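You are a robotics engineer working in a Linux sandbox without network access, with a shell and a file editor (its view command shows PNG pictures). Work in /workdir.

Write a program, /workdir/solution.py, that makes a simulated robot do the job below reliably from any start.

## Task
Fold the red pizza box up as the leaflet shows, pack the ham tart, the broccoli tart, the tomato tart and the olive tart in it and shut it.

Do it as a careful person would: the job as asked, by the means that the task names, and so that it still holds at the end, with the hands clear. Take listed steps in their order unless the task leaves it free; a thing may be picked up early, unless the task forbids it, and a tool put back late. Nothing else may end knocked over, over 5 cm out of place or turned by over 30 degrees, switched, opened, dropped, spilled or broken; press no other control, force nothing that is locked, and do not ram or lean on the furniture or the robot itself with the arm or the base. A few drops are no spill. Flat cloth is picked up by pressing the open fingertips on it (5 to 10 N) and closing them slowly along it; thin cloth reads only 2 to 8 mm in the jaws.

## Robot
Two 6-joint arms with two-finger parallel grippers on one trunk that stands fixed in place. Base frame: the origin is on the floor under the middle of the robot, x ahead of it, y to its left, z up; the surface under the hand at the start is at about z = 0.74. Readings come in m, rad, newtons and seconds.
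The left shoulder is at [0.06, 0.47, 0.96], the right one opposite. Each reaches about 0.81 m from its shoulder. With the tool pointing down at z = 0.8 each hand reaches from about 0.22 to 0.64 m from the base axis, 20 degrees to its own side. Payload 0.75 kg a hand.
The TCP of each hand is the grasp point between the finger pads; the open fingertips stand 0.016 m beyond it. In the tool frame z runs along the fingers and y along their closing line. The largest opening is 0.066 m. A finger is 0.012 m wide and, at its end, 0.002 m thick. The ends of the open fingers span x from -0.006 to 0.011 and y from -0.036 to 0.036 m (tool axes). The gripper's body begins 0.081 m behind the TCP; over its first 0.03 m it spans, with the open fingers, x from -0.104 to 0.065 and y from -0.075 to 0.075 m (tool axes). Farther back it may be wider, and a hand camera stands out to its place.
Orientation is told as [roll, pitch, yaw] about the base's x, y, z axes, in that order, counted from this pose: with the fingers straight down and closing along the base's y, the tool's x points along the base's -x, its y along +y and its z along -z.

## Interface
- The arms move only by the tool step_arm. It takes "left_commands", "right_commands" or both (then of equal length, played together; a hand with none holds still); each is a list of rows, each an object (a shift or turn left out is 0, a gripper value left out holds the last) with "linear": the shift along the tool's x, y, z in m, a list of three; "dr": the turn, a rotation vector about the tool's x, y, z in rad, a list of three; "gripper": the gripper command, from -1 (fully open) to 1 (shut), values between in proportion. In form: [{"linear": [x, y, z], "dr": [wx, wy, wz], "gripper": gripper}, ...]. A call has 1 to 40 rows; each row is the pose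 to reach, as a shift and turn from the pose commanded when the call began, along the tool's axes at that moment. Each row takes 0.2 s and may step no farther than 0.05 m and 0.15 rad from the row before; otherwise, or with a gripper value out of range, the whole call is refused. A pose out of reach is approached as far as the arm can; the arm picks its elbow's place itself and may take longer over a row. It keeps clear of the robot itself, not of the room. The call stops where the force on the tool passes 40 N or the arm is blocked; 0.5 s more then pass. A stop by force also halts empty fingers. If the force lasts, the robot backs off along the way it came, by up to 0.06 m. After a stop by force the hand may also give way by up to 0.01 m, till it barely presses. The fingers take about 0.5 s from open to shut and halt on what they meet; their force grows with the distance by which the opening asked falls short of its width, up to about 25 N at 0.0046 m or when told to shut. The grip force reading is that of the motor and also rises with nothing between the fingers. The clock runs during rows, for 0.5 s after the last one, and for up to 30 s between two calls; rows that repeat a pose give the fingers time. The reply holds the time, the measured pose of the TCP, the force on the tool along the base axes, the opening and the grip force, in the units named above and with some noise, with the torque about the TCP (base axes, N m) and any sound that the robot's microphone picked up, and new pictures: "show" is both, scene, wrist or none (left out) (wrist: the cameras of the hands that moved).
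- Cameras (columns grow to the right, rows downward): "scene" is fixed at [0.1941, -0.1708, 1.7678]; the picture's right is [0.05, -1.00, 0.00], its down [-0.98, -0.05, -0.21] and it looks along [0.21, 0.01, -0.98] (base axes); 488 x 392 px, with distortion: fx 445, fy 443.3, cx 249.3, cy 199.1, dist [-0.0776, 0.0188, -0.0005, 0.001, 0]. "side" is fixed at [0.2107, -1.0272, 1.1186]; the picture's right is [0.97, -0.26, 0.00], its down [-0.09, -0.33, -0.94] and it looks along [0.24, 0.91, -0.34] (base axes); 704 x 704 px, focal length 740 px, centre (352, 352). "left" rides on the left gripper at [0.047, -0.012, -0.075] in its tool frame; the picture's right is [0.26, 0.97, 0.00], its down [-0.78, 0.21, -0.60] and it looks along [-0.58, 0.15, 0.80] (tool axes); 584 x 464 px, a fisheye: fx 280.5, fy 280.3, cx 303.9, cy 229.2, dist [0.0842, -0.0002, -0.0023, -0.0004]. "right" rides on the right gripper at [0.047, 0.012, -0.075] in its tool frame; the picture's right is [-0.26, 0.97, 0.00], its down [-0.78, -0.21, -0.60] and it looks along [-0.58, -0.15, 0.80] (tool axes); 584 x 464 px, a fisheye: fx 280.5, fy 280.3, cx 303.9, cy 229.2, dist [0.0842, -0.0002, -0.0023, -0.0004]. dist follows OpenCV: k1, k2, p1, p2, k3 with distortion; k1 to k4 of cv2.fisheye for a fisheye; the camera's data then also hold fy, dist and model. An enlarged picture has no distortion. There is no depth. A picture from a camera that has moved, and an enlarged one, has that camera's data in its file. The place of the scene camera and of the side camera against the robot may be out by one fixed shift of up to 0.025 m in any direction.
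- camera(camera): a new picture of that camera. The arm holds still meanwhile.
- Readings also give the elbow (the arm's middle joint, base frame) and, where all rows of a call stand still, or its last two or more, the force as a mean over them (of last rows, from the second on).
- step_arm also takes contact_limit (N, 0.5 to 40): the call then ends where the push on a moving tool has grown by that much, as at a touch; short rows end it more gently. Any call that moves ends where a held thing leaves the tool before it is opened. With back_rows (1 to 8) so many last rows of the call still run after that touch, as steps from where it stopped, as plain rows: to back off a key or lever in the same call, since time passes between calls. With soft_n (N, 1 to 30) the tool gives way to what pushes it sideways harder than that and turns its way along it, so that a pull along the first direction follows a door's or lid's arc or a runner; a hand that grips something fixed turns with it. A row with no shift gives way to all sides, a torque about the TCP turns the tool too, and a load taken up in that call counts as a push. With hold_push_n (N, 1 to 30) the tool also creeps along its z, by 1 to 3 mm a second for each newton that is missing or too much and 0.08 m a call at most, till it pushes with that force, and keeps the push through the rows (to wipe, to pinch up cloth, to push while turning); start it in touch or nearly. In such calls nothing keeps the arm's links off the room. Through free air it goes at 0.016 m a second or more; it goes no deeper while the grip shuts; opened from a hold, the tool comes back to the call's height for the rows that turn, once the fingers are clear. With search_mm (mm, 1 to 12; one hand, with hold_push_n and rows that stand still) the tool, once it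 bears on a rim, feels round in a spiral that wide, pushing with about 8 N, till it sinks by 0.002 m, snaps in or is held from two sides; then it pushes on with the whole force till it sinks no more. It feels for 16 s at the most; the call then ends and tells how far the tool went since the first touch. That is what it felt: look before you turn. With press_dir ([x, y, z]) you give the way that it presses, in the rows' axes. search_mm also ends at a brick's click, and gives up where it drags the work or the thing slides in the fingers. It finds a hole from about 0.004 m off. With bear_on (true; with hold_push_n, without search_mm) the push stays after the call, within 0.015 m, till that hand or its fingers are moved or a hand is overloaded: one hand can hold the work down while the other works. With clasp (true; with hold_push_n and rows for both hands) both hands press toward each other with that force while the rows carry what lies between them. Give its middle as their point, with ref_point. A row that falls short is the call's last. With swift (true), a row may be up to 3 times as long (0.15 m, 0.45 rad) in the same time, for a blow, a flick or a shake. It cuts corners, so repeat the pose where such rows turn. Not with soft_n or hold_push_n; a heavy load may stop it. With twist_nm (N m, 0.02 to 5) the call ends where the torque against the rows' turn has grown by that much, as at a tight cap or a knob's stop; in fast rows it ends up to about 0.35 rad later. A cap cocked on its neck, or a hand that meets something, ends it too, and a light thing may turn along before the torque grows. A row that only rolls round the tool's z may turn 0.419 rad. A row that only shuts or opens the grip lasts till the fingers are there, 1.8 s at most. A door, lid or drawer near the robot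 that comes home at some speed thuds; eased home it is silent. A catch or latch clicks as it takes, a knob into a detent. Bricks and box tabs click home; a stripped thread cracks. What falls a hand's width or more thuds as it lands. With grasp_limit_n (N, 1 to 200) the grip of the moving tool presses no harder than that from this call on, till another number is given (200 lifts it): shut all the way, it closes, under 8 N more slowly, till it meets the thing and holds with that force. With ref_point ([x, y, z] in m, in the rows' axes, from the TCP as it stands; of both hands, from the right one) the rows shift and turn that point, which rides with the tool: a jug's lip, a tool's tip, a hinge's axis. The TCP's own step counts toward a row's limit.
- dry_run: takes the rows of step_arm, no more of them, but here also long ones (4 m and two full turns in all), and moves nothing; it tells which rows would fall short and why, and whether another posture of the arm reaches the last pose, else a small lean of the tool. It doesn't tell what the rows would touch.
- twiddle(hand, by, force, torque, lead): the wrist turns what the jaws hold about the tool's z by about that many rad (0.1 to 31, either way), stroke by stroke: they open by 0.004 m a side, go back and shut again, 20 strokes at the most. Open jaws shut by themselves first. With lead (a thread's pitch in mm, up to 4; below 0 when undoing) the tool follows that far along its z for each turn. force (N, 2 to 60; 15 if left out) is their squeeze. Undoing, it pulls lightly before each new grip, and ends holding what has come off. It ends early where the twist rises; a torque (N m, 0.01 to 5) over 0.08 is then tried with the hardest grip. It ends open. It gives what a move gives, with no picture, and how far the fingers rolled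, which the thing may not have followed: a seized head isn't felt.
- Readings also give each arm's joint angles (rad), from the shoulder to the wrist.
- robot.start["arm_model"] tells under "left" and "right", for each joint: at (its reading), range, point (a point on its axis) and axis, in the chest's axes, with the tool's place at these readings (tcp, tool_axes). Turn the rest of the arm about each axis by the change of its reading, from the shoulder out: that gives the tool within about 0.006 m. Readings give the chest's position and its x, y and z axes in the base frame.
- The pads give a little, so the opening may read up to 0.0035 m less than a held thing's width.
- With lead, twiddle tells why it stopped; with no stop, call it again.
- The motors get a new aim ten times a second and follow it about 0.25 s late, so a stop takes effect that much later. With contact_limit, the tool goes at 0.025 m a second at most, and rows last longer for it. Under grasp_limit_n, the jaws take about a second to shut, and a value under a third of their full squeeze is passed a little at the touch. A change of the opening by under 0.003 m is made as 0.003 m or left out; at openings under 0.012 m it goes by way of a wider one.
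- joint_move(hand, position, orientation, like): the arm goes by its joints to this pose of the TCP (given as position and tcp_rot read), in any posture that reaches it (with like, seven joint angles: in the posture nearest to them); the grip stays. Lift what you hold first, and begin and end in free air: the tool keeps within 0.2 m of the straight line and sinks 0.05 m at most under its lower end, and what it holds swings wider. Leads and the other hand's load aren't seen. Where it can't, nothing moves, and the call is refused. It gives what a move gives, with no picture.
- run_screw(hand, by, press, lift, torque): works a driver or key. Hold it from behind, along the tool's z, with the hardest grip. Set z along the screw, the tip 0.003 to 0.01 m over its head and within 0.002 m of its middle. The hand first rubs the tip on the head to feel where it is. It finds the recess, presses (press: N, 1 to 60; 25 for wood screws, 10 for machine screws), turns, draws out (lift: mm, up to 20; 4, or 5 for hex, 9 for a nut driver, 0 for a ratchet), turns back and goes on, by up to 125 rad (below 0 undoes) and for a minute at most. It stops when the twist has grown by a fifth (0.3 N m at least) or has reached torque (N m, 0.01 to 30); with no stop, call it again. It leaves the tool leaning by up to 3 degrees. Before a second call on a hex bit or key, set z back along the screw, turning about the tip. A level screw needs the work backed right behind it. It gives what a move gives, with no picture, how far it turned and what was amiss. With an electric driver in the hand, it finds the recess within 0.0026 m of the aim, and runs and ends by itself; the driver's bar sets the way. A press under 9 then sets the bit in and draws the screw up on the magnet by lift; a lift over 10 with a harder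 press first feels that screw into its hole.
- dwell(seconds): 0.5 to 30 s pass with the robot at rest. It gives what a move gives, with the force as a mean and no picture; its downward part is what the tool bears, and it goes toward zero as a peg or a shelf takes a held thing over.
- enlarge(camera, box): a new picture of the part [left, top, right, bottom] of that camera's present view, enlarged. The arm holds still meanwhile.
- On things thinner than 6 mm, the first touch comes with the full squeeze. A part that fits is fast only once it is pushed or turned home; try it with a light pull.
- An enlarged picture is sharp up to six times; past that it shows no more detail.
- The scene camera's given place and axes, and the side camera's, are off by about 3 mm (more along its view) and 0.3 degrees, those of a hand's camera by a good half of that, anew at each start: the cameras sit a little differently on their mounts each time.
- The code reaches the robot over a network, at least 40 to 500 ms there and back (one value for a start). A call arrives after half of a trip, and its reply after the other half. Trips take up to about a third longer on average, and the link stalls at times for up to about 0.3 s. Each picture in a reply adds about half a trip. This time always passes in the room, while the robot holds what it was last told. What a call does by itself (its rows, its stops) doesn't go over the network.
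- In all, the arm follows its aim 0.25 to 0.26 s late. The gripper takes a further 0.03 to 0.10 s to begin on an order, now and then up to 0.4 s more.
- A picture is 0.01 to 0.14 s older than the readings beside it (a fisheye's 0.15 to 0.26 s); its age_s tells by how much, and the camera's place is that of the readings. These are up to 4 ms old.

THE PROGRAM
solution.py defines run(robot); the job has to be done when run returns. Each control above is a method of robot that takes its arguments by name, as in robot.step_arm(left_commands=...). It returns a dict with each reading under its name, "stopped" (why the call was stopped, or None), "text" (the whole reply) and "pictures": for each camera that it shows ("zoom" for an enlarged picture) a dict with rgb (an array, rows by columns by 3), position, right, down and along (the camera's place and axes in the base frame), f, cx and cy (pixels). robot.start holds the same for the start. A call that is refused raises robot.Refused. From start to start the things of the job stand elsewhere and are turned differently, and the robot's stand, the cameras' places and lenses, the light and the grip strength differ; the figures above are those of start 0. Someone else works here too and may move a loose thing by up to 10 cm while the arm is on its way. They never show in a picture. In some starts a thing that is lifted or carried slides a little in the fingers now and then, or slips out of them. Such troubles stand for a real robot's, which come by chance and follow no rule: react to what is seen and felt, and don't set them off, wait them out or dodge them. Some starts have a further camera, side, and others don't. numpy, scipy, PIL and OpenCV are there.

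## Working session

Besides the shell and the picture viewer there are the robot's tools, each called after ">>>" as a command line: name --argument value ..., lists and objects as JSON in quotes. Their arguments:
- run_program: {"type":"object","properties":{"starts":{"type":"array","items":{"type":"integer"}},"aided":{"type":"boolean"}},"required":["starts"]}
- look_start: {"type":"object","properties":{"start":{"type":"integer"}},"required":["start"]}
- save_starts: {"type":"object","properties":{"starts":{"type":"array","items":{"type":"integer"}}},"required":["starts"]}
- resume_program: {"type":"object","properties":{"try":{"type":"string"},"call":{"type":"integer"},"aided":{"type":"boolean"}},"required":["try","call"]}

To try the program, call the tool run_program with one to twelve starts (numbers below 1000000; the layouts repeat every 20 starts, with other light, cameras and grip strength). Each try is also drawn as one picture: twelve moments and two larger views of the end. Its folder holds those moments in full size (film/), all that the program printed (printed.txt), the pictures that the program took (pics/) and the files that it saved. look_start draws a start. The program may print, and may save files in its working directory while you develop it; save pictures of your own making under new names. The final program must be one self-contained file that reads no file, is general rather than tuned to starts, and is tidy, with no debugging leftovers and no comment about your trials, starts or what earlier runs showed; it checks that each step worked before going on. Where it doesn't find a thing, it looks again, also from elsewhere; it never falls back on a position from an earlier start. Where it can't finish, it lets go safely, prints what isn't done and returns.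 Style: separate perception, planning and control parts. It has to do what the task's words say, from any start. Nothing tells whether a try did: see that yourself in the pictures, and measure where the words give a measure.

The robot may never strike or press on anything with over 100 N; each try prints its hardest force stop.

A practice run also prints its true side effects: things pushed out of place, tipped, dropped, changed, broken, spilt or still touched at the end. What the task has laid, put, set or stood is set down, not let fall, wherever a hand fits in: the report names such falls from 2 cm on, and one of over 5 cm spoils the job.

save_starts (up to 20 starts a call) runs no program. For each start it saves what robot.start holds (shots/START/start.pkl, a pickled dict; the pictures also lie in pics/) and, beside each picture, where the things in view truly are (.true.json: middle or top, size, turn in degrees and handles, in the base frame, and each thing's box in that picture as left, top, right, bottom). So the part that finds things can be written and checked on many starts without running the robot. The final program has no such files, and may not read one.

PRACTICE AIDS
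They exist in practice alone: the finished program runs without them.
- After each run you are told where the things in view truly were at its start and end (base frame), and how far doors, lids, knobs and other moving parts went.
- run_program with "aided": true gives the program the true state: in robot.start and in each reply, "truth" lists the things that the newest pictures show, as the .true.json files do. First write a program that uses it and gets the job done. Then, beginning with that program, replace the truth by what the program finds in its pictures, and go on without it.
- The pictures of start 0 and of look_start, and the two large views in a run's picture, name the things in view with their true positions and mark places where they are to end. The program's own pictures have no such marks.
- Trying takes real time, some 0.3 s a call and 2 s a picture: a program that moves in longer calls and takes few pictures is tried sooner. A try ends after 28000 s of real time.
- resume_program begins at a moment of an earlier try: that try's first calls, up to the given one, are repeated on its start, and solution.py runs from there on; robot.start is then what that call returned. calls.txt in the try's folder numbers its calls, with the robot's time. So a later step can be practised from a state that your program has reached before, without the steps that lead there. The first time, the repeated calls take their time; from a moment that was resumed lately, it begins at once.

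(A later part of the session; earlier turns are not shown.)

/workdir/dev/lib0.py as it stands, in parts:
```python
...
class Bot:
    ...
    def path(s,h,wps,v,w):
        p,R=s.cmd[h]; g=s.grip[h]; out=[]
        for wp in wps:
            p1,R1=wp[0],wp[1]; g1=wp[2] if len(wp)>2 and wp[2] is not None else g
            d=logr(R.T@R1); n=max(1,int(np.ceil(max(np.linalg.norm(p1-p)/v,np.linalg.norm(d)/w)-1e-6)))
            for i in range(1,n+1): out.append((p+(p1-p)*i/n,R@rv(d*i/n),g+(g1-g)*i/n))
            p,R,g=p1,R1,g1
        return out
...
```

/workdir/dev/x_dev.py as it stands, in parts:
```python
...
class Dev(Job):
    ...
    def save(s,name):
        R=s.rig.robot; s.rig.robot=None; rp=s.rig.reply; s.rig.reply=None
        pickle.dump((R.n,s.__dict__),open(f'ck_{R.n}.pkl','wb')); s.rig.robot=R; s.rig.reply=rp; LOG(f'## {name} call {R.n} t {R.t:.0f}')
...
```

View /workdir/tmp/ends077.png

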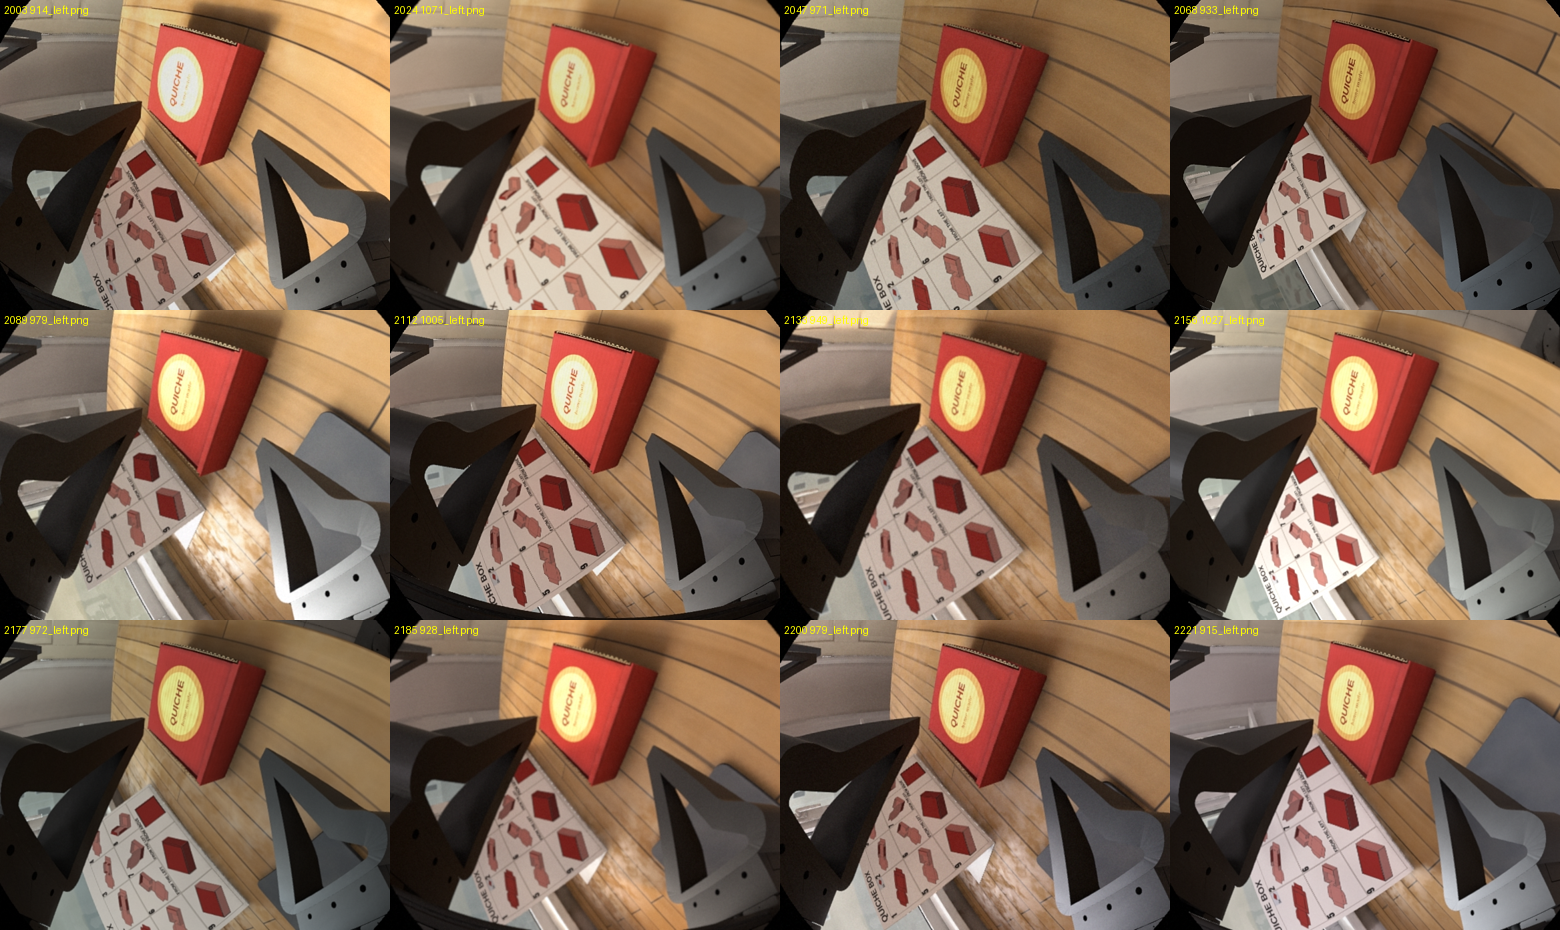

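>>> run_program --starts '[3002,3146,3270,3391,3414,3535,3658,3779]' --aided false

```text
start 3002: the program ran to its end; ended at 2013 s after 906 calls; force stops 1, the hardest at 44 N; side effects: none; picture: runs/078_start3002/film.png
truly, at the start (base frame, m): red pizza box middle [0.435, -0.351, 0.741], turned -164.0 degrees; ham tart middle [0.444, 0.117, 0.759], turned -30.0 degrees; red pizza box inside top [0.435, -0.352, 0.743], turned -164.0 degrees; broccoli tart middle [0.409, -0.041, 0.756], turned -158.0 degrees; tomato tart middle [0.59, 0.084, 0.759], turned 90.0 degrees; olive tart middle [0.509, 0.005, 0.759], turned -153.0 degrees; red pizza box wall top middle [0.394, -0.208, 0.741], turned to -0.0 degrees (shut 90.0, open 0.0); red pizza box inner wall middle [0.386, -0.18, 0.741], turned to -0.0 degrees (shut 90.0, open 0.0); red pizza box front wall middle [0.402, -0.237, 0.741], turned to -0.0 degrees (shut 90.0, open 0.0); red pizza box right front ear middle [0.294, -0.269, 0.741], turned to -0.0 degrees (shut 90.0, open 0.0); red pizza box left front ear middle [0.511, -0.207, 0.741], turned to -0.0 degrees (shut 90.0, open 0.0); red pizza box right side middle [0.326, -0.382, 0.741], turned to 0.0 degrees (shut 90.0, open 0.0); red pizza box left side middle [0.544, -0.32, 0.741], turned to 0.0 degrees (shut 90.0, open 0.0); serving slate middle [0.51, 0.035, 0.744], turned -90.0 degrees; red pizza box back wall middle [0.467, -0.465, 0.741], turned to -0.0 degrees (shut 90.0, open 0.0); red pizza box right back ear middle [0.358, -0.495, 0.741], turned to 0.0 degrees (shut 90.0, open 0.0)
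truly, at the end (base frame, m): red pizza box middle [0.387, -0.226, 0.741], turned -180.0 degrees; ham tart middle [0.387, -0.284, 0.754], turned -121.0 degrees; red pizza box inside top [0.387, -0.227, 0.743], turned -180.0 degrees; broccoli tart middle [0.434, -0.236, 0.754], turned -159.0 degrees; tomato tart middle [0.344, -0.237, 0.754], turned -1.0 degrees; olive tart middle [0.39, -0.195, 0.754], turned 162.0 degrees; red pizza box lid middle [0.387, -0.231, 0.791], turned to 92.6 degrees (shut 90.0, open 0.0); red pizza box right back ear middle [0.33, -0.314, 0.768], turned to 89.6 degrees (shut 90.0, open 0.0); red pizza box right lid wing middle [0.304, -0.229, 0.77], turned to 88.1 degrees (shut 90.0, open 0.0); red pizza box back wall middle [0.388, -0.318, 0.768], turned to 89.6 degrees (shut 90.0, open 0.0); red pizza box right side middle [0.3, -0.226, 0.768], turned to 89.5 degrees (shut 90.0, open 0.0); red pizza box left back ear middle [0.445, -0.314, 0.768], turned to 89.6 degrees (shut 90.0, open 0.0); red pizza box wall top middle [0.387, -0.137, 0.795], turned to 78.9 degrees (shut 90.0, open 0.0); red pizza box left lid wing middle [0.47, -0.228, 0.77], turned to 88.9 degrees (shut 90.0, open 0.0); red pizza box right front ear middle [0.329, -0.138, 0.768], turned to 89.6 degrees (shut 90.0, open 0.0); red pizza box inner wall middle [0.387, -0.141, 0.77], turned to 100.2 degrees (shut 90.0, open 0.0)
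truly, parts that move: red pizza box wall top turns from 90 (shut) to 0 (open) degrees: -0 at the start, -3 to 80.7 on the way, 78.9 at the end; red pizza box inner wall turns from 90 (shut) to 0 (open) degrees: -0 at the start, -0 to 155.5 on the way, 100.2 at the end; red pizza box front wall turns from 90 (shut) to 0 (open) degrees: -0 at the start, -6.4 to 92.1 on the way, 89.6 at the end; red pizza box right front ear turns from 90 (shut) to 0 (open) degrees: -0 at the start, -25.2 to 139.4 on the way, 89.6 at the end; red pizza box left front ear turns from 90 (shut) to 0 (open) degrees: -0 at the start, -27.4 to 135.5 on the way, 89.6 at the end; red pizza box right side turns from 90 (shut) to 0 (open) degrees: 0 at the start, 0 to 145.2 on the way, 89.5 at the end; red pizza box left side turns from 90 (shut) to 0 (open) degrees: 0 at the start, 0 to 146.1 on the way, 89.5 at the end; red pizza box back wall turns from 90 (shut) to 0 (open) degrees: -0 at the start, -1.9 to 90.5 on the way, 89.6 at the end
The box is folded up, packed and shut.

start 3146: the program ran to its end; ended at 2019 s after 867 calls; force stops 1, the hardest at 50 N; side effects: none; picture: runs/078_start3146/film.png
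truly, at the start (base frame, m): red pizza box middle [0.377, -0.198, 0.741], turned 161.0 degrees; ham tart middle [0.485, 0.225, 0.757], turned 81.0 degrees; red pizza box inside top [0.377, -0.199, 0.743], turned 161.0 degrees; broccoli tart middle [0.414, 0.097, 0.759], turned 148.0 degrees; tomato tart middle [0.545, 0.157, 0.759], turned -108.0 degrees; olive tart middle [0.5, 0.079, 0.759], turned -72.0 degrees; red pizza box right side middle [0.27, -0.161, 0.741], turned to 0.0 degrees (shut 90.0, open 0.0); red pizza box right front ear middle [0.309, -0.05, 0.741], turned to -0.0 degrees (shut 90.0, open 0.0); red pizza box front wall middle [0.416, -0.086, 0.741], turned to -0.0 degrees (shut 90.0, open 0.0); red pizza box wall top middle [0.426, -0.058, 0.741], turned to -0.0 degrees (shut 90.0, open 0.0); red pizza box right back ear middle [0.232, -0.272, 0.741], turned to 0.0 degrees (shut 90.0, open 0.0); red pizza box inner wall middle [0.435, -0.03, 0.741], turned to -0.0 degrees (shut 90.0, open 0.0); red pizza box back wall middle [0.339, -0.309, 0.741], turned to -0.0 degrees (shut 90.0, open 0.0); red pizza box left side middle [0.484, -0.235, 0.741], turned to -0.0 degrees (shut 90.0, open 0.0); serving slate middle [0.466, 0.131, 0.744], turned -102.0 degrees; red pizza box left front ear middle [0.523, -0.123, 0.741], turned to -0.0 degrees (shut 90.0, open 0.0)
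truly, at the end (base frame, m): red pizza box middle [0.382, -0.218, 0.741], turned 180.0 degrees; ham tart middle [0.384, -0.273, 0.754], turned -38.0 degrees; red pizza box inside top [0.382, -0.22, 0.743], turned 180.0 degrees; broccoli tart middle [0.429, -0.229, 0.754], turned 133.0 degrees; tomato tart middle [0.342, -0.23, 0.754], turned 116.0 degrees; olive tart middle [0.385, -0.188, 0.754], turned -102.0 degrees; red pizza box lid middle [0.382, -0.225, 0.791], turned to 94.4 degrees (shut 90.0, open 0.0); red pizza box right back ear middle [0.324, -0.306, 0.768], turned to 89.5 degrees (shut 90.0, open 0.0); red pizza box right lid wing middle [0.299, -0.222, 0.77], turned to 88.1 degrees (shut 90.0, open 0.0); red pizza box back wall middle [0.382, -0.311, 0.768], turned to 87.7 degrees (shut 90.0, open 0.0); red pizza box right side middle [0.295, -0.218, 0.768], turned to 89.7 degrees (shut 90.0, open 0.0); red pizza box wall top middle [0.382, -0.13, 0.795], turned to 78.7 degrees (shut 90.0, open 0.0); red pizza box left back ear middle [0.439, -0.307, 0.768], turned to 89.5 degrees (shut 90.0, open 0.0); red pizza box left lid wing middle [0.464, -0.223, 0.77], turned to 90.5 degrees (shut 90.0, open 0.0); red pizza box right front ear middle [0.325, -0.13, 0.768], turned to 89.6 degrees (shut 90.0, open 0.0); red pizza box inner wall middle [0.382, -0.134, 0.77], turned to 100.4 degrees (shut 90.0, open 0.0)
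truly, parts that move: red pizza box right side turns from 90 (shut) to 0 (open) degrees: 0 at the start, 0 to 143.4 on the way, 89.7 at the end; red pizza box right front ear turns from 90 (shut) to 0 (open) degrees: -0 at the start, -20.1 to 139.8 on the way, 89.6 at the end; red pizza box front wall turns from 90 (shut) to 0 (open) degrees: -0 at the start, -0.1 to 92 on the way, 89.6 at the end; red pizza box wall top turns from 90 (shut) to 0 (open) degrees: -0 at the start, -2.8 to 80.5 on the way, 78.7 at the end; red pizza box right back ear turns from 90 (shut) to 0 (open) degrees: 0 at the start, -20 to 137.3 on the way, 89.5 at the end; red pizza box inner wall turns from 90 (shut) to 0 (open) degrees: -0 at the start, -0 to 155 on the way, 100.4 at the end; red pizza box back wall turns from 90 (shut) to 0 (open) degrees: -0 at the start, -0.9 to 90.5 on the way, 87.7 at the end; red pizza box left side turns from 90 (shut) to 0 (open) degrees: -0 at the start, -0 to 144.5 on the way, 89.7 at the end
The box is folded up, packed and shut.

start 3270: the program ran to its end; ended at 2508 s after 1025 calls; force stops 0; side effects: none; picture: runs/078_start3270/film.png
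truly, at the start (base frame, m): red pizza box middle [0.332, -0.176, 0.741], turned -155.0 degrees; ham tart middle [0.314, 0.185, 0.757], turned -21.0 degrees; red pizza box inside top [0.333, -0.178, 0.743], turned -155.0 degrees; broccoli tart middle [0.367, 0.058, 0.759], turned 55.0 degrees; tomato tart middle [0.439, 0.223, 0.759], turned -65.0 degrees; olive tart middle [0.484, 0.068, 0.759], turned 179.0 degrees; red pizza box front wall middle [0.282, -0.069, 0.741], turned to -0.0 degrees (shut 90.0, open 0.0); red pizza box left side middle [0.434, -0.128, 0.741], turned to 0.0 degrees (shut 90.0, open 0.0); red pizza box wall top middle [0.269, -0.042, 0.741], turned to -0.0 degrees (shut 90.0, open 0.0); red pizza box left front ear middle [0.384, -0.022, 0.741], turned to -0.0 degrees (shut 90.0, open 0.0); red pizza box inner wall middle [0.256, -0.016, 0.741], turned to -0.0 degrees (shut 90.0, open 0.0); red pizza box right side middle [0.23, -0.224, 0.741], turned to 0.0 degrees (shut 90.0, open 0.0); serving slate middle [0.41, 0.135, 0.744], turned -90.0 degrees; red pizza box right front ear middle [0.18, -0.118, 0.741], turned to -0.0 degrees (shut 90.0, open 0.0); red pizza box back wall middle [0.382, -0.283, 0.741], turned to -0.0 degrees (shut 90.0, open 0.0); red pizza box left back ear middle [0.484, -0.234, 0.741], turned to 0.0 degrees (shut 90.0, open 0.0)
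truly, at the end (base frame, m): red pizza box middle [0.392, -0.213, 0.741], turned 180.0 degrees; ham tart middle [0.394, -0.27, 0.754], turned 173.0 degrees; red pizza box inside top [0.392, -0.215, 0.743], turned 180.0 degrees; broccoli tart middle [0.44, -0.225, 0.754], turned -153.0 degrees; tomato tart middle [0.35, -0.226, 0.754], turned -59.0 degrees; olive tart middle [0.395, -0.181, 0.754], turned -167.0 degrees; red pizza box lid middle [0.392, -0.22, 0.791], turned to 94.2 degrees (shut 90.0, open 0.0); red pizza box right back ear middle [0.334, -0.301, 0.768], turned to 89.5 degrees (shut 90.0, open 0.0); red pizza box right lid wing middle [0.31, -0.216, 0.77], turned to 90.1 degrees (shut 90.0, open 0.0); red pizza box back wall middle [0.391, -0.305, 0.768], turned to 88.0 degrees (shut 90.0, open 0.0); red pizza box right side middle [0.305, -0.212, 0.768], turned to 89.6 degrees (shut 90.0, open 0.0); red pizza box left back ear middle [0.448, -0.302, 0.768], turned to 89.5 degrees (shut 90.0, open 0.0); red pizza box wall top middle [0.392, -0.124, 0.795], turned to 78.7 degrees (shut 90.0, open 0.0); red pizza box left lid wing middle [0.473, -0.217, 0.77], turned to 92.7 degrees (shut 90.0, open 0.0); red pizza box right front ear middle [0.335, -0.124, 0.768], turned to 89.6 degrees (shut 90.0, open 0.0); red pizza box inner wall middle [0.392, -0.128, 0.77], turned to 100.4 degrees (shut 90.0, open 0.0)
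truly, parts that move: red pizza box front wall turns from 90 (shut) to 0 (open) degrees: -0 at the start, -0.1 to 92.9 on the way, 89.6 at the end; red pizza box left side turns from 90 (shut) to 0 (open) degrees: 0 at the start, 0 to 147.7 on the way, 89.6 at the end; red pizza box wall top turns from 90 (shut) to 0 (open) degrees: -0 at the start, -3.8 to 80.5 on the way, 78.7 at the end; red pizza box left front ear turns from 90 (shut) to 0 (open) degrees: -0 at the start, -31.7 to 134.9 on the way, 89.6 at the end; red pizza box inner wall turns from 90 (shut) to 0 (open) degrees: -0 at the start, -0 to 155.1 on the way, 100.4 at the end; red pizza box right side turns from 90 (shut) to 0 (open) degrees: 0 at the start, 0 to 144.4 on the way, 89.6 at the end; red pizza box right front ear turns from 90 (shut) to 0 (open) degrees: -0 at the start, -23 to 138.5 on the way, 89.6 at the end; red pizza box back wall turns from 90 (shut) to 0 (open) degrees: -0 at the start, -0.5 to 90.5 on the way, 88 at the end
The box is folded up, packed and shut.

start 3391: the program ran to its end; ended at 2188 s after 875 calls; force stops 1, the hardest at 40 N; side effects: none; picture: runs/078_start3391/film.png
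truly, at the start (base frame, m): red pizza box middle [0.447, -0.181, 0.741], turned 158.0 degrees; ham tart middle [0.406, 0.245, 0.759], turned -76.0 degrees; red pizza box inside top [0.446, -0.183, 0.743], turned 158.0 degrees; broccoli tart middle [0.423, 0.16, 0.759], turned 168.0 degrees; tomato tart middle [0.542, 0.201, 0.759], turned -85.0 degrees; olive tart middle [0.542, 0.089, 0.759], turned -22.0 degrees; serving slate middle [0.476, 0.16, 0.744], turned -98.0 degrees; red pizza box right front ear middle [0.386, -0.03, 0.741], turned to -0.0 degrees (shut 90.0, open 0.0); red pizza box right side middle [0.342, -0.139, 0.741], turned to -0.0 degrees (shut 90.0, open 0.0); red pizza box right back ear middle [0.298, -0.248, 0.741], turned to 0.0 degrees (shut 90.0, open 0.0); red pizza box back wall middle [0.402, -0.291, 0.741], turned to -0.0 degrees (shut 90.0, open 0.0); red pizza box inner wall middle [0.513, -0.016, 0.741], turned to -0.0 degrees (shut 90.0, open 0.0); red pizza box wall top middle [0.502, -0.044, 0.741], turned to -0.0 degrees (shut 90.0, open 0.0); red pizza box front wall middle [0.491, -0.071, 0.741], turned to -0.0 degrees (shut 90.0, open 0.0); red pizza box right lid wing middle [0.263, -0.36, 0.741], turned to 0.0 degrees (shut 90.0, open 0.0); red pizza box left side middle [0.551, -0.224, 0.741], turned to -0.0 degrees (shut 90.0, open 0.0)
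truly, at the end (base frame, m): red pizza box middle [0.39, -0.218, 0.741], turned 180.0 degrees; ham tart middle [0.39, -0.274, 0.754], turned 163.0 degrees; red pizza box inside top [0.39, -0.22, 0.743], turned 180.0 degrees; broccoli tart middle [0.438, -0.23, 0.754], turned 138.0 degrees; tomato tart middle [0.346, -0.23, 0.754], turned -146.0 degrees; olive tart middle [0.392, -0.187, 0.754], turned -53.0 degrees; red pizza box lid middle [0.39, -0.225, 0.791], turned to 94.4 degrees (shut 90.0, open 0.0); red pizza box right back ear middle [0.333, -0.307, 0.768], turned to 89.5 degrees (shut 90.0, open 0.0); red pizza box right lid wing middle [0.308, -0.223, 0.77], turned to 88.1 degrees (shut 90.0, open 0.0); red pizza box back wall middle [0.39, -0.311, 0.768], turned to 87.7 degrees (shut 90.0, open 0.0); red pizza box right side middle [0.304, -0.218, 0.768], turned to 89.7 degrees (shut 90.0, open 0.0); red pizza box left back ear middle [0.448, -0.307, 0.768], turned to 89.5 degrees (shut 90.0, open 0.0); red pizza box wall top middle [0.39, -0.13, 0.795], turned to 79.2 degrees (shut 90.0, open 0.0); red pizza box left lid wing middle [0.472, -0.223, 0.77], turned to 92.1 degrees (shut 90.0, open 0.0); red pizza box right front ear middle [0.333, -0.13, 0.768], turned to 89.6 degrees (shut 90.0, open 0.0); red pizza box left side middle [0.477, -0.218, 0.768], turned to 89.7 degrees (shut 90.0, open 0.0)
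truly, parts that move: red pizza box right front ear turns from 90 (shut) to 0 (open) degrees: -0 at the start, -64.8 to 133.8 on the way, 89.6 at the end; red pizza box right side turns from 90 (shut) to 0 (open) degrees: -0 at the start, -0 to 156.6 on the way, 89.7 at the end; red pizza box right back ear turns from 90 (shut) to 0 (open) degrees: 0 at the start, -64.8 to 140.7 on the way, 89.5 at the end; red pizza box back wall turns from 90 (shut) to 0 (open) degrees: -0 at the start, -1.1 to 90.5 on the way, 87.7 at the end; red pizza box inner wall turns from 90 (shut) to 0 (open) degrees: -0 at the start, -0.1 to 154.9 on the way, 99.9 at the end; red pizza box wall top turns from 90 (shut) to 0 (open) degrees: -0 at the start, -4.6 to 81 on the way, 79.2 at the end; red pizza box front wall turns from 90 (shut) to 0 (open) degrees: -0 at the start, -0.3 to 93.9 on the way, 89.6 at the end; red pizza box right lid wing turns from 90 (shut) to 0 (open) degrees: 0 at the start, 0 to 144.3 on the way, 88.1 at the end
The box is folded up, packed and shut.

start 3414: the program ran to its end; ended at 2127 s after 909 calls; force stops 1, the hardest at 56 N; side effects: none; picture: runs/078_start3414/film.png
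truly, at the start (base frame, m): red pizza box middle [0.416, -0.191, 0.741], turned 141.0 degrees; ham tart middle [0.415, 0.287, 0.759], turned 120.0 degrees; red pizza box inside top [0.415, -0.192, 0.743], turned 141.0 degrees; broccoli tart middle [0.377, 0.121, 0.759], turned -17.0 degrees; tomato tart middle [0.537, 0.225, 0.759], turned 13.0 degrees; olive tart middle [0.521, 0.095, 0.758], turned 141.0 degrees; red pizza box right side middle [0.328, -0.119, 0.741], turned to 0.0 degrees (shut 90.0, open 0.0); red pizza box front wall middle [0.491, -0.099, 0.741], turned to -0.0 degrees (shut 90.0, open 0.0); red pizza box right front ear middle [0.403, -0.028, 0.741], turned to -0.0 degrees (shut 90.0, open 0.0); red pizza box back wall middle [0.341, -0.282, 0.741], turned to -0.0 degrees (shut 90.0, open 0.0); red pizza box wall top middle [0.51, -0.076, 0.741], turned to -0.0 degrees (shut 90.0, open 0.0); red pizza box right back ear middle [0.254, -0.21, 0.741], turned to 0.0 degrees (shut 90.0, open 0.0); serving slate middle [0.458, 0.199, 0.744], turned -97.0 degrees; red pizza box left side middle [0.504, -0.262, 0.741], turned to -0.0 degrees (shut 90.0, open 0.0); red pizza box inner wall middle [0.528, -0.053, 0.741], turned to -0.0 degrees (shut 90.0, open 0.0); red pizza box left front ear middle [0.578, -0.171, 0.741], turned to -0.0 degrees (shut 90.0, open 0.0)
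truly, at the end (base frame, m): red pizza box middle [0.387, -0.217, 0.741], turned -180.0 degrees; ham tart middle [0.388, -0.271, 0.754], turned -45.0 degrees; red pizza box inside top [0.387, -0.218, 0.743], turned -180.0 degrees; broccoli tart middle [0.431, -0.23, 0.754], turned -31.0 degrees; tomato tart middle [0.346, -0.231, 0.754], turned -49.0 degrees; olive tart middle [0.383, -0.184, 0.754], turned 97.0 degrees; red pizza box lid middle [0.387, -0.224, 0.791], turned to 94.5 degrees (shut 90.0, open 0.0); red pizza box right back ear middle [0.33, -0.305, 0.768], turned to 89.5 degrees (shut 90.0, open 0.0); red pizza box right lid wing middle [0.304, -0.221, 0.77], turned to 88.1 degrees (shut 90.0, open 0.0); red pizza box back wall middle [0.387, -0.309, 0.768], turned to 87.7 degrees (shut 90.0, open 0.0); red pizza box right side middle [0.3, -0.217, 0.768], turned to 89.7 degrees (shut 90.0, open 0.0); red pizza box left back ear middle [0.445, -0.305, 0.768], turned to 89.5 degrees (shut 90.0, open 0.0); red pizza box wall top middle [0.387, -0.128, 0.795], turned to 78.7 degrees (shut 90.0, open 0.0); red pizza box left lid wing middle [0.47, -0.221, 0.77], turned to 88.1 degrees (shut 90.0, open 0.0); red pizza box right front ear middle [0.33, -0.128, 0.768], turned to 89.6 degrees (shut 90.0, open 0.0); red pizza box left side middle [0.474, -0.217, 0.768], turned to 89.7 degrees (shut 90.0, open 0.0)
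truly, parts that move: red pizza box right side turns from 90 (shut) to 0 (open) degrees: 0 at the start, 0 to 146.8 on the way, 89.7 at the end; red pizza box front wall turns from 90 (shut) to 0 (open) degrees: -0 at the start, -0.1 to 93.3 on the way, 89.6 at the end; red pizza box right front ear turns from 90 (shut) to 0 (open) degrees: -0 at the start, -27.9 to 141.1 on the way, 89.6 at the end; red pizza box back wall turns from 90 (shut) to 0 (open) degrees: -0 at the start, -1.7 to 90.5 on the way, 87.7 at the end; red pizza box wall top turns from 90 (shut) to 0 (open) degrees: -0 at the start, -0.5 to 81.5 on the way, 78.7 at the end; red pizza box right back ear turns from 90 (shut) to 0 (open) degrees: 0 at the start, -27.9 to 138.4 on the way, 89.5 at the end; red pizza box left side turns from 90 (shut) to 0 (open) degrees: -0 at the start, -0 to 148 on the way, 89.7 at the end; red pizza box inner wall turns from 90 (shut) to 0 (open) degrees: -0 at the start, -0 to 154.9 on the way, 100.3 at the end
The box is folded up, packed and shut.

start 3535: the program ran to its end; ended at 2133 s after 932 calls; force stops 0; side effects: none; picture: runs/078_start3535/film.png
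truly, at the start (base frame, m): red pizza box middle [0.367, -0.242, 0.741], turned -168.0 degrees; ham tart middle [0.343, 0.24, 0.758], turned -11.0 degrees; red pizza box inside top [0.367, -0.243, 0.743], turned -168.0 degrees; broccoli tart middle [0.346, 0.074, 0.759], turned 71.0 degrees; tomato tart middle [0.462, 0.191, 0.759], turned 85.0 degrees; olive tart middle [0.439, 0.084, 0.759], turned -69.0 degrees; red pizza box wall top middle [0.336, -0.096, 0.741], turned to -0.0 degrees (shut 90.0, open 0.0); red pizza box front wall middle [0.342, -0.126, 0.741], turned to -0.0 degrees (shut 90.0, open 0.0); red pizza box inner wall middle [0.33, -0.068, 0.741], turned to -0.0 degrees (shut 90.0, open 0.0); red pizza box right front ear middle [0.232, -0.15, 0.741], turned to -0.0 degrees (shut 90.0, open 0.0); red pizza box left front ear middle [0.453, -0.103, 0.741], turned to -0.0 degrees (shut 90.0, open 0.0); red pizza box right side middle [0.256, -0.265, 0.741], turned to 0.0 degrees (shut 90.0, open 0.0); red pizza box left side middle [0.477, -0.218, 0.741], turned to 0.0 degrees (shut 90.0, open 0.0); serving slate middle [0.402, 0.135, 0.744], turned -99.0 degrees; red pizza box back wall middle [0.391, -0.357, 0.741], turned to -0.0 degrees (shut 90.0, open 0.0); red pizza box right back ear middle [0.28, -0.38, 0.741], turned to 0.0 degrees (shut 90.0, open 0.0)
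truly, at the end (base frame, m): red pizza box middle [0.38, -0.224, 0.741], turned -180.0 degrees; ham tart middle [0.382, -0.281, 0.754], turned -125.0 degrees; red pizza box inside top [0.38, -0.226, 0.743], turned -180.0 degrees; broccoli tart middle [0.424, -0.237, 0.754], turned 41.0 degrees; tomato tart middle [0.341, -0.237, 0.754], turned -66.0 degrees; olive tart middle [0.383, -0.195, 0.754], turned -101.0 degrees; red pizza box lid middle [0.38, -0.231, 0.791], turned to 94.4 degrees (shut 90.0, open 0.0); red pizza box right back ear middle [0.323, -0.313, 0.768], turned to 89.6 degrees (shut 90.0, open 0.0); red pizza box right lid wing middle [0.298, -0.229, 0.77], turned to 88.7 degrees (shut 90.0, open 0.0); red pizza box back wall middle [0.381, -0.317, 0.768], turned to 87.8 degrees (shut 90.0, open 0.0); red pizza box right side middle [0.294, -0.225, 0.768], turned to 89.7 degrees (shut 90.0, open 0.0); red pizza box wall top middle [0.38, -0.136, 0.795], turned to 81.1 degrees (shut 90.0, open 0.0); red pizza box left back ear middle [0.438, -0.312, 0.768], turned to 89.6 degrees (shut 90.0, open 0.0); red pizza box left lid wing middle [0.462, -0.228, 0.77], turned to 90.6 degrees (shut 90.0, open 0.0); red pizza box right front ear middle [0.322, -0.136, 0.768], turned to 89.6 degrees (shut 90.0, open 0.0); red pizza box inner wall middle [0.38, -0.14, 0.769], turned to 98.0 degrees (shut 90.0, open 0.0)
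truly, parts that move: red pizza box wall top turns from 90 (shut) to 0 (open) degrees: -0 at the start, -3 to 82.9 on the way, 81.1 at the end; red pizza box front wall turns from 90 (shut) to 0 (open) degrees: -0 at the start, -0.1 to 93.9 on the way, 89.5 at the end; red pizza box inner wall turns from 90 (shut) to 0 (open) degrees: -0 at the start, -0 to 155.1 on the way, 98 at the end; red pizza box right front ear turns from 90 (shut) to 0 (open) degrees: -0 at the start, -27.9 to 137.2 on the way, 89.6 at the end; red pizza box left front ear turns from 90 (shut) to 0 (open) degrees: -0 at the start, -34.4 to 138.8 on the way, 89.6 at the end; red pizza box right side turns from 90 (shut) to 0 (open) degrees: 0 at the start, 0 to 146.7 on the way, 89.7 at the end; red pizza box left side turns from 90 (shut) to 0 (open) degrees: 0 at the start, 0 to 148.3 on the way, 89.7 at the end; red pizza box back wall turns from 90 (shut) to 0 (open) degrees: -0 at the start, -0.3 to 90.5 on the way, 87.8 at the end
The box is folded up, packed and shut.

start 3658: the program ran to its end; ended at 1974 s after 907 calls; force stops 2, the hardest at 54 N; side effects: none; picture: runs/078_start3658/film.png
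truly, at the start (base frame, m): red pizza box middle [0.406, -0.196, 0.741], turned 178.0 degrees; ham tart middle [0.364, 0.28, 0.758], turned -86.0 degrees; red pizza box inside top [0.405, -0.198, 0.743], turned 178.0 degrees; broccoli tart middle [0.376, 0.154, 0.759], turned 13.0 degrees; tomato tart middle [0.502, 0.262, 0.759], turned 40.0 degrees; olive tart middle [0.542, 0.165, 0.759], turned 97.0 degrees; serving slate middle [0.451, 0.196, 0.744], turned -83.0 degrees; red pizza box right front ear middle [0.296, -0.075, 0.741], turned to -0.0 degrees (shut 90.0, open 0.0); red pizza box front wall middle [0.409, -0.078, 0.741], turned to -0.0 degrees (shut 90.0, open 0.0); red pizza box wall top middle [0.41, -0.048, 0.741], turned to -0.0 degrees (shut 90.0, open 0.0); red pizza box inner wall middle [0.411, -0.018, 0.741], turned to -0.0 degrees (shut 90.0, open 0.0); red pizza box right side middle [0.292, -0.193, 0.741], turned to 0.0 degrees (shut 90.0, open 0.0); red pizza box left front ear middle [0.522, -0.082, 0.741], turned to -0.0 degrees (shut 90.0, open 0.0); red pizza box left side middle [0.519, -0.199, 0.741], turned to 0.0 degrees (shut 90.0, open 0.0); red pizza box right back ear middle [0.289, -0.31, 0.741], turned to 0.0 degrees (shut 90.0, open 0.0); red pizza box back wall middle [0.402, -0.314, 0.741], turned to -0.0 degrees (shut 90.0, open 0.0)
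truly, at the end (base frame, m): red pizza box middle [0.395, -0.22, 0.741], turned -180.0 degrees; ham tart middle [0.399, -0.276, 0.754], turned 96.0 degrees; red pizza box inside top [0.395, -0.221, 0.743], turned -180.0 degrees; broccoli tart middle [0.438, -0.231, 0.754], turned -3.0 degrees; tomato tart middle [0.352, -0.231, 0.754], turned -4.0 degrees; olive tart middle [0.4, -0.188, 0.754], turned 48.0 degrees; red pizza box lid middle [0.396, -0.227, 0.791], turned to 94.5 degrees (shut 90.0, open 0.0); red pizza box right back ear middle [0.339, -0.308, 0.768], turned to 89.5 degrees (shut 90.0, open 0.0); red pizza box right lid wing middle [0.313, -0.225, 0.77], turned to 88.1 degrees (shut 90.0, open 0.0); red pizza box right side middle [0.309, -0.22, 0.768], turned to 89.7 degrees (shut 90.0, open 0.0); red pizza box back wall middle [0.396, -0.312, 0.768], turned to 87.7 degrees (shut 90.0, open 0.0); red pizza box wall top middle [0.395, -0.131, 0.795], turned to 79.2 degrees (shut 90.0, open 0.0); red pizza box left back ear middle [0.453, -0.308, 0.768], turned to 89.5 degrees (shut 90.0, open 0.0); red pizza box left lid wing middle [0.477, -0.224, 0.77], turned to 90.4 degrees (shut 90.0, open 0.0); red pizza box right front ear middle [0.338, -0.132, 0.768], turned to 89.6 degrees (shut 90.0, open 0.0); red pizza box inner wall middle [0.395, -0.135, 0.77], turned to 99.9 degrees (shut 90.0, open 0.0)
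truly, parts that move: red pizza box right front ear turns from 90 (shut) to 0 (open) degrees: -0 at the start, -27.9 to 139.8 on the way, 89.6 at the end; red pizza box front wall turns from 90 (shut) to 0 (open) degrees: -0 at the start, -0.1 to 90.9 on the way, 89.6 at the end; red pizza box wall top turns from 90 (shut) to 0 (open) degrees: -0 at the start, -0 to 81.1 on the way, 79.2 at the end; red pizza box inner wall turns from 90 (shut) to 0 (open) degrees: -0 at the start, -0 to 154.7 on the way, 99.9 at the end; red pizza box right side turns from 90 (shut) to 0 (open) degrees: 0 at the start, 0 to 146.8 on the way, 89.7 at the end; red pizza box left front ear turns from 90 (shut) to 0 (open) degrees: -0 at the start, -29.2 to 132.4 on the way, 89.6 at the end; red pizza box left side turns from 90 (shut) to 0 (open) degrees: 0 at the start, 0 to 148.6 on the way, 89.7 at the end; red pizza box right back ear turns from 90 (shut) to 0 (open) degrees: 0 at the start, -27.9 to 137 on the way, 89.5 at the end
The box is folded up, packed and shut.

start 3779: the program ran to its end; ended at 2099 s after 933 calls; force stops 2, the hardest at 56 N; side effects: none; picture: runs/078_start3779/film.png
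truly, at the start (base frame, m): red pizza box middle [0.394, -0.258, 0.741], turned 147.0 degrees; ham tart middle [0.353, 0.147, 0.759], turned -163.0 degrees; red pizza box inside top [0.393, -0.26, 0.743], turned 147.0 degrees; broccoli tart middle [0.398, 0.038, 0.759], turned -125.0 degrees; tomato tart middle [0.505, 0.154, 0.756], turned 105.0 degrees; olive tart middle [0.509, 0.027, 0.757], turned 167.0 degrees; serving slate middle [0.408, 0.078, 0.744], turned -87.0 degrees; red pizza box right side middle [0.3, -0.196, 0.741], turned to -0.0 degrees (shut 90.0, open 0.0); red pizza box front wall middle [0.459, -0.16, 0.741], turned to -0.0 degrees (shut 90.0, open 0.0); red pizza box right front ear middle [0.365, -0.098, 0.741], turned to -0.0 degrees (shut 90.0, open 0.0); red pizza box back wall middle [0.329, -0.357, 0.741], turned to -0.0 degrees (shut 90.0, open 0.0); red pizza box right back ear middle [0.235, -0.294, 0.741], turned to 0.0 degrees (shut 90.0, open 0.0); red pizza box wall top middle [0.476, -0.135, 0.741], turned to -0.0 degrees (shut 90.0, open 0.0); red pizza box left side middle [0.488, -0.321, 0.741], turned to -0.0 degrees (shut 90.0, open 0.0); red pizza box inner wall middle [0.492, -0.11, 0.741], turned to -0.0 degrees (shut 90.0, open 0.0); red pizza box left front ear middle [0.553, -0.222, 0.741], turned to -0.0 degrees (shut 90.0, open 0.0)
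truly, at the end (base frame, m): red pizza box middle [0.386, -0.225, 0.741], turned 180.0 degrees; ham tart middle [0.387, -0.283, 0.754], turned 123.0 degrees; red pizza box inside top [0.386, -0.227, 0.743], turned 180.0 degrees; broccoli tart middle [0.43, -0.237, 0.754], turned -139.0 degrees; tomato tart middle [0.344, -0.237, 0.754], turned 107.0 degrees; olive tart middle [0.389, -0.195, 0.754], turned -76.0 degrees; red pizza box lid middle [0.386, -0.232, 0.791], turned to 94.4 degrees (shut 90.0, open 0.0); red pizza box right back ear middle [0.328, -0.314, 0.768], turned to 89.6 degrees (shut 90.0, open 0.0); red pizza box right lid wing middle [0.303, -0.229, 0.77], turned to 88.6 degrees (shut 90.0, open 0.0); red pizza box back wall middle [0.385, -0.318, 0.768], turned to 87.7 degrees (shut 90.0, open 0.0); red pizza box right side middle [0.299, -0.225, 0.768], turned to 89.7 degrees (shut 90.0, open 0.0); red pizza box left back ear middle [0.443, -0.314, 0.768], turned to 89.6 degrees (shut 90.0, open 0.0); red pizza box wall top middle [0.386, -0.137, 0.795], turned to 78.6 degrees (shut 90.0, open 0.0); red pizza box left lid wing middle [0.467, -0.23, 0.77], turned to 91.6 degrees (shut 90.0, open 0.0); red pizza box right front ear middle [0.329, -0.137, 0.768], turned to 89.6 degrees (shut 90.0, open 0.0); red pizza box left side middle [0.472, -0.226, 0.768], turned to 89.7 degrees (shut 90.0, open 0.0)
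truly, parts that move: red pizza box right side turns from 90 (shut) to 0 (open) degrees: -0 at the start, -0 to 151.3 on the way, 89.7 at the end; red pizza box front wall turns from 90 (shut) to 0 (open) degrees: -0 at the start, -0.1 to 93.1 on the way, 89.6 at the end; red pizza box right front ear turns from 90 (shut) to 0 (open) degrees: -0 at the start, -46.7 to 134.1 on the way, 89.6 at the end; red pizza box back wall turns from 90 (shut) to 0 (open) degrees: -0 at the start, -1.6 to 90.5 on the way, 87.7 at the end; red pizza box right back ear turns from 90 (shut) to 0 (open) degrees: 0 at the start, -46.6 to 139.7 on the way, 89.6 at the end; red pizza box wall top turns from 90 (shut) to 0 (open) degrees: -0 at the start, -2.9 to 80.4 on the way, 78.6 at the end; red pizza box left side turns from 90 (shut) to 0 (open) degrees: -0 at the start, -0 to 146.9 on the way, 89.7 at the end; red pizza box inner wall turns from 90 (shut) to 0 (open) degrees: -0 at the start, -0 to 155.3 on the way, 100.5 at the end
The box is folded up, packed and shut.
```

```bash
cd /workdir && cmp solution.py runs/078_start3779/solution.py && cmp solution.py runs/077_start2003/solution.py && echo "solution.py is the tested file" && cat runs/077_*/printed.txt runs/078_*/printed.txt | sort | uniq -c && python3 - <<'EOF'
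import glob,os
from PIL import Image, ImageDraw
ds=sorted(glob.glob('runs/078_*'))
W,H=390,310
im=Image.new('RGB',(W*4,H*2))
for i,d in enumerate(ds):
    ps=sorted(glob.glob(d+'/pics/*left*.png'), key=lambda p:int(os.path.basename(p).split('_')[0]))
    t=Image.open(ps[-1]).convert('RGB').resize((W,H))
    ImageDraw.Draw(t).text((4,4),d[-4:],fill=(255,255,0))
    im.paste(t,(i%4*W,i//4*H))
im.save('tmp/ends078.png')
EOF
```

```text
solution.py is the tested file
     20 The box is folded up, packed and shut.
```

View /workdir/tmp/ends078.png

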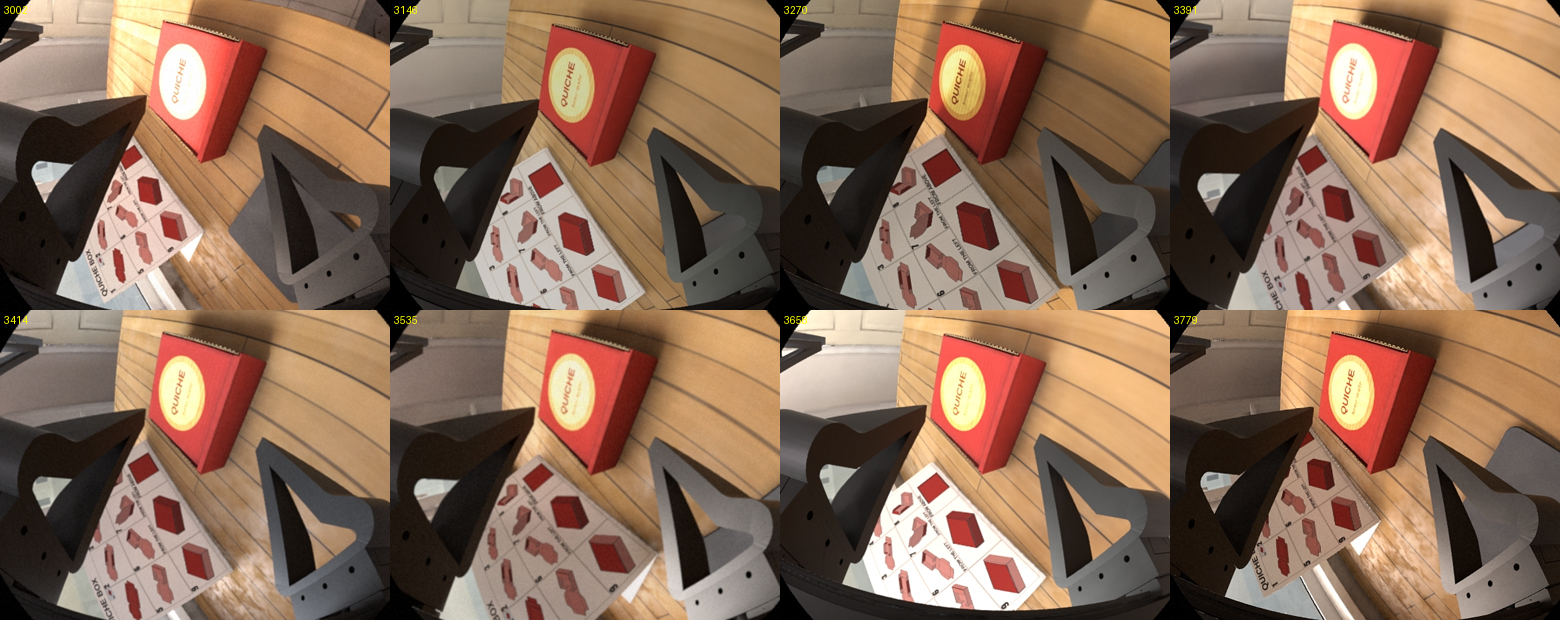

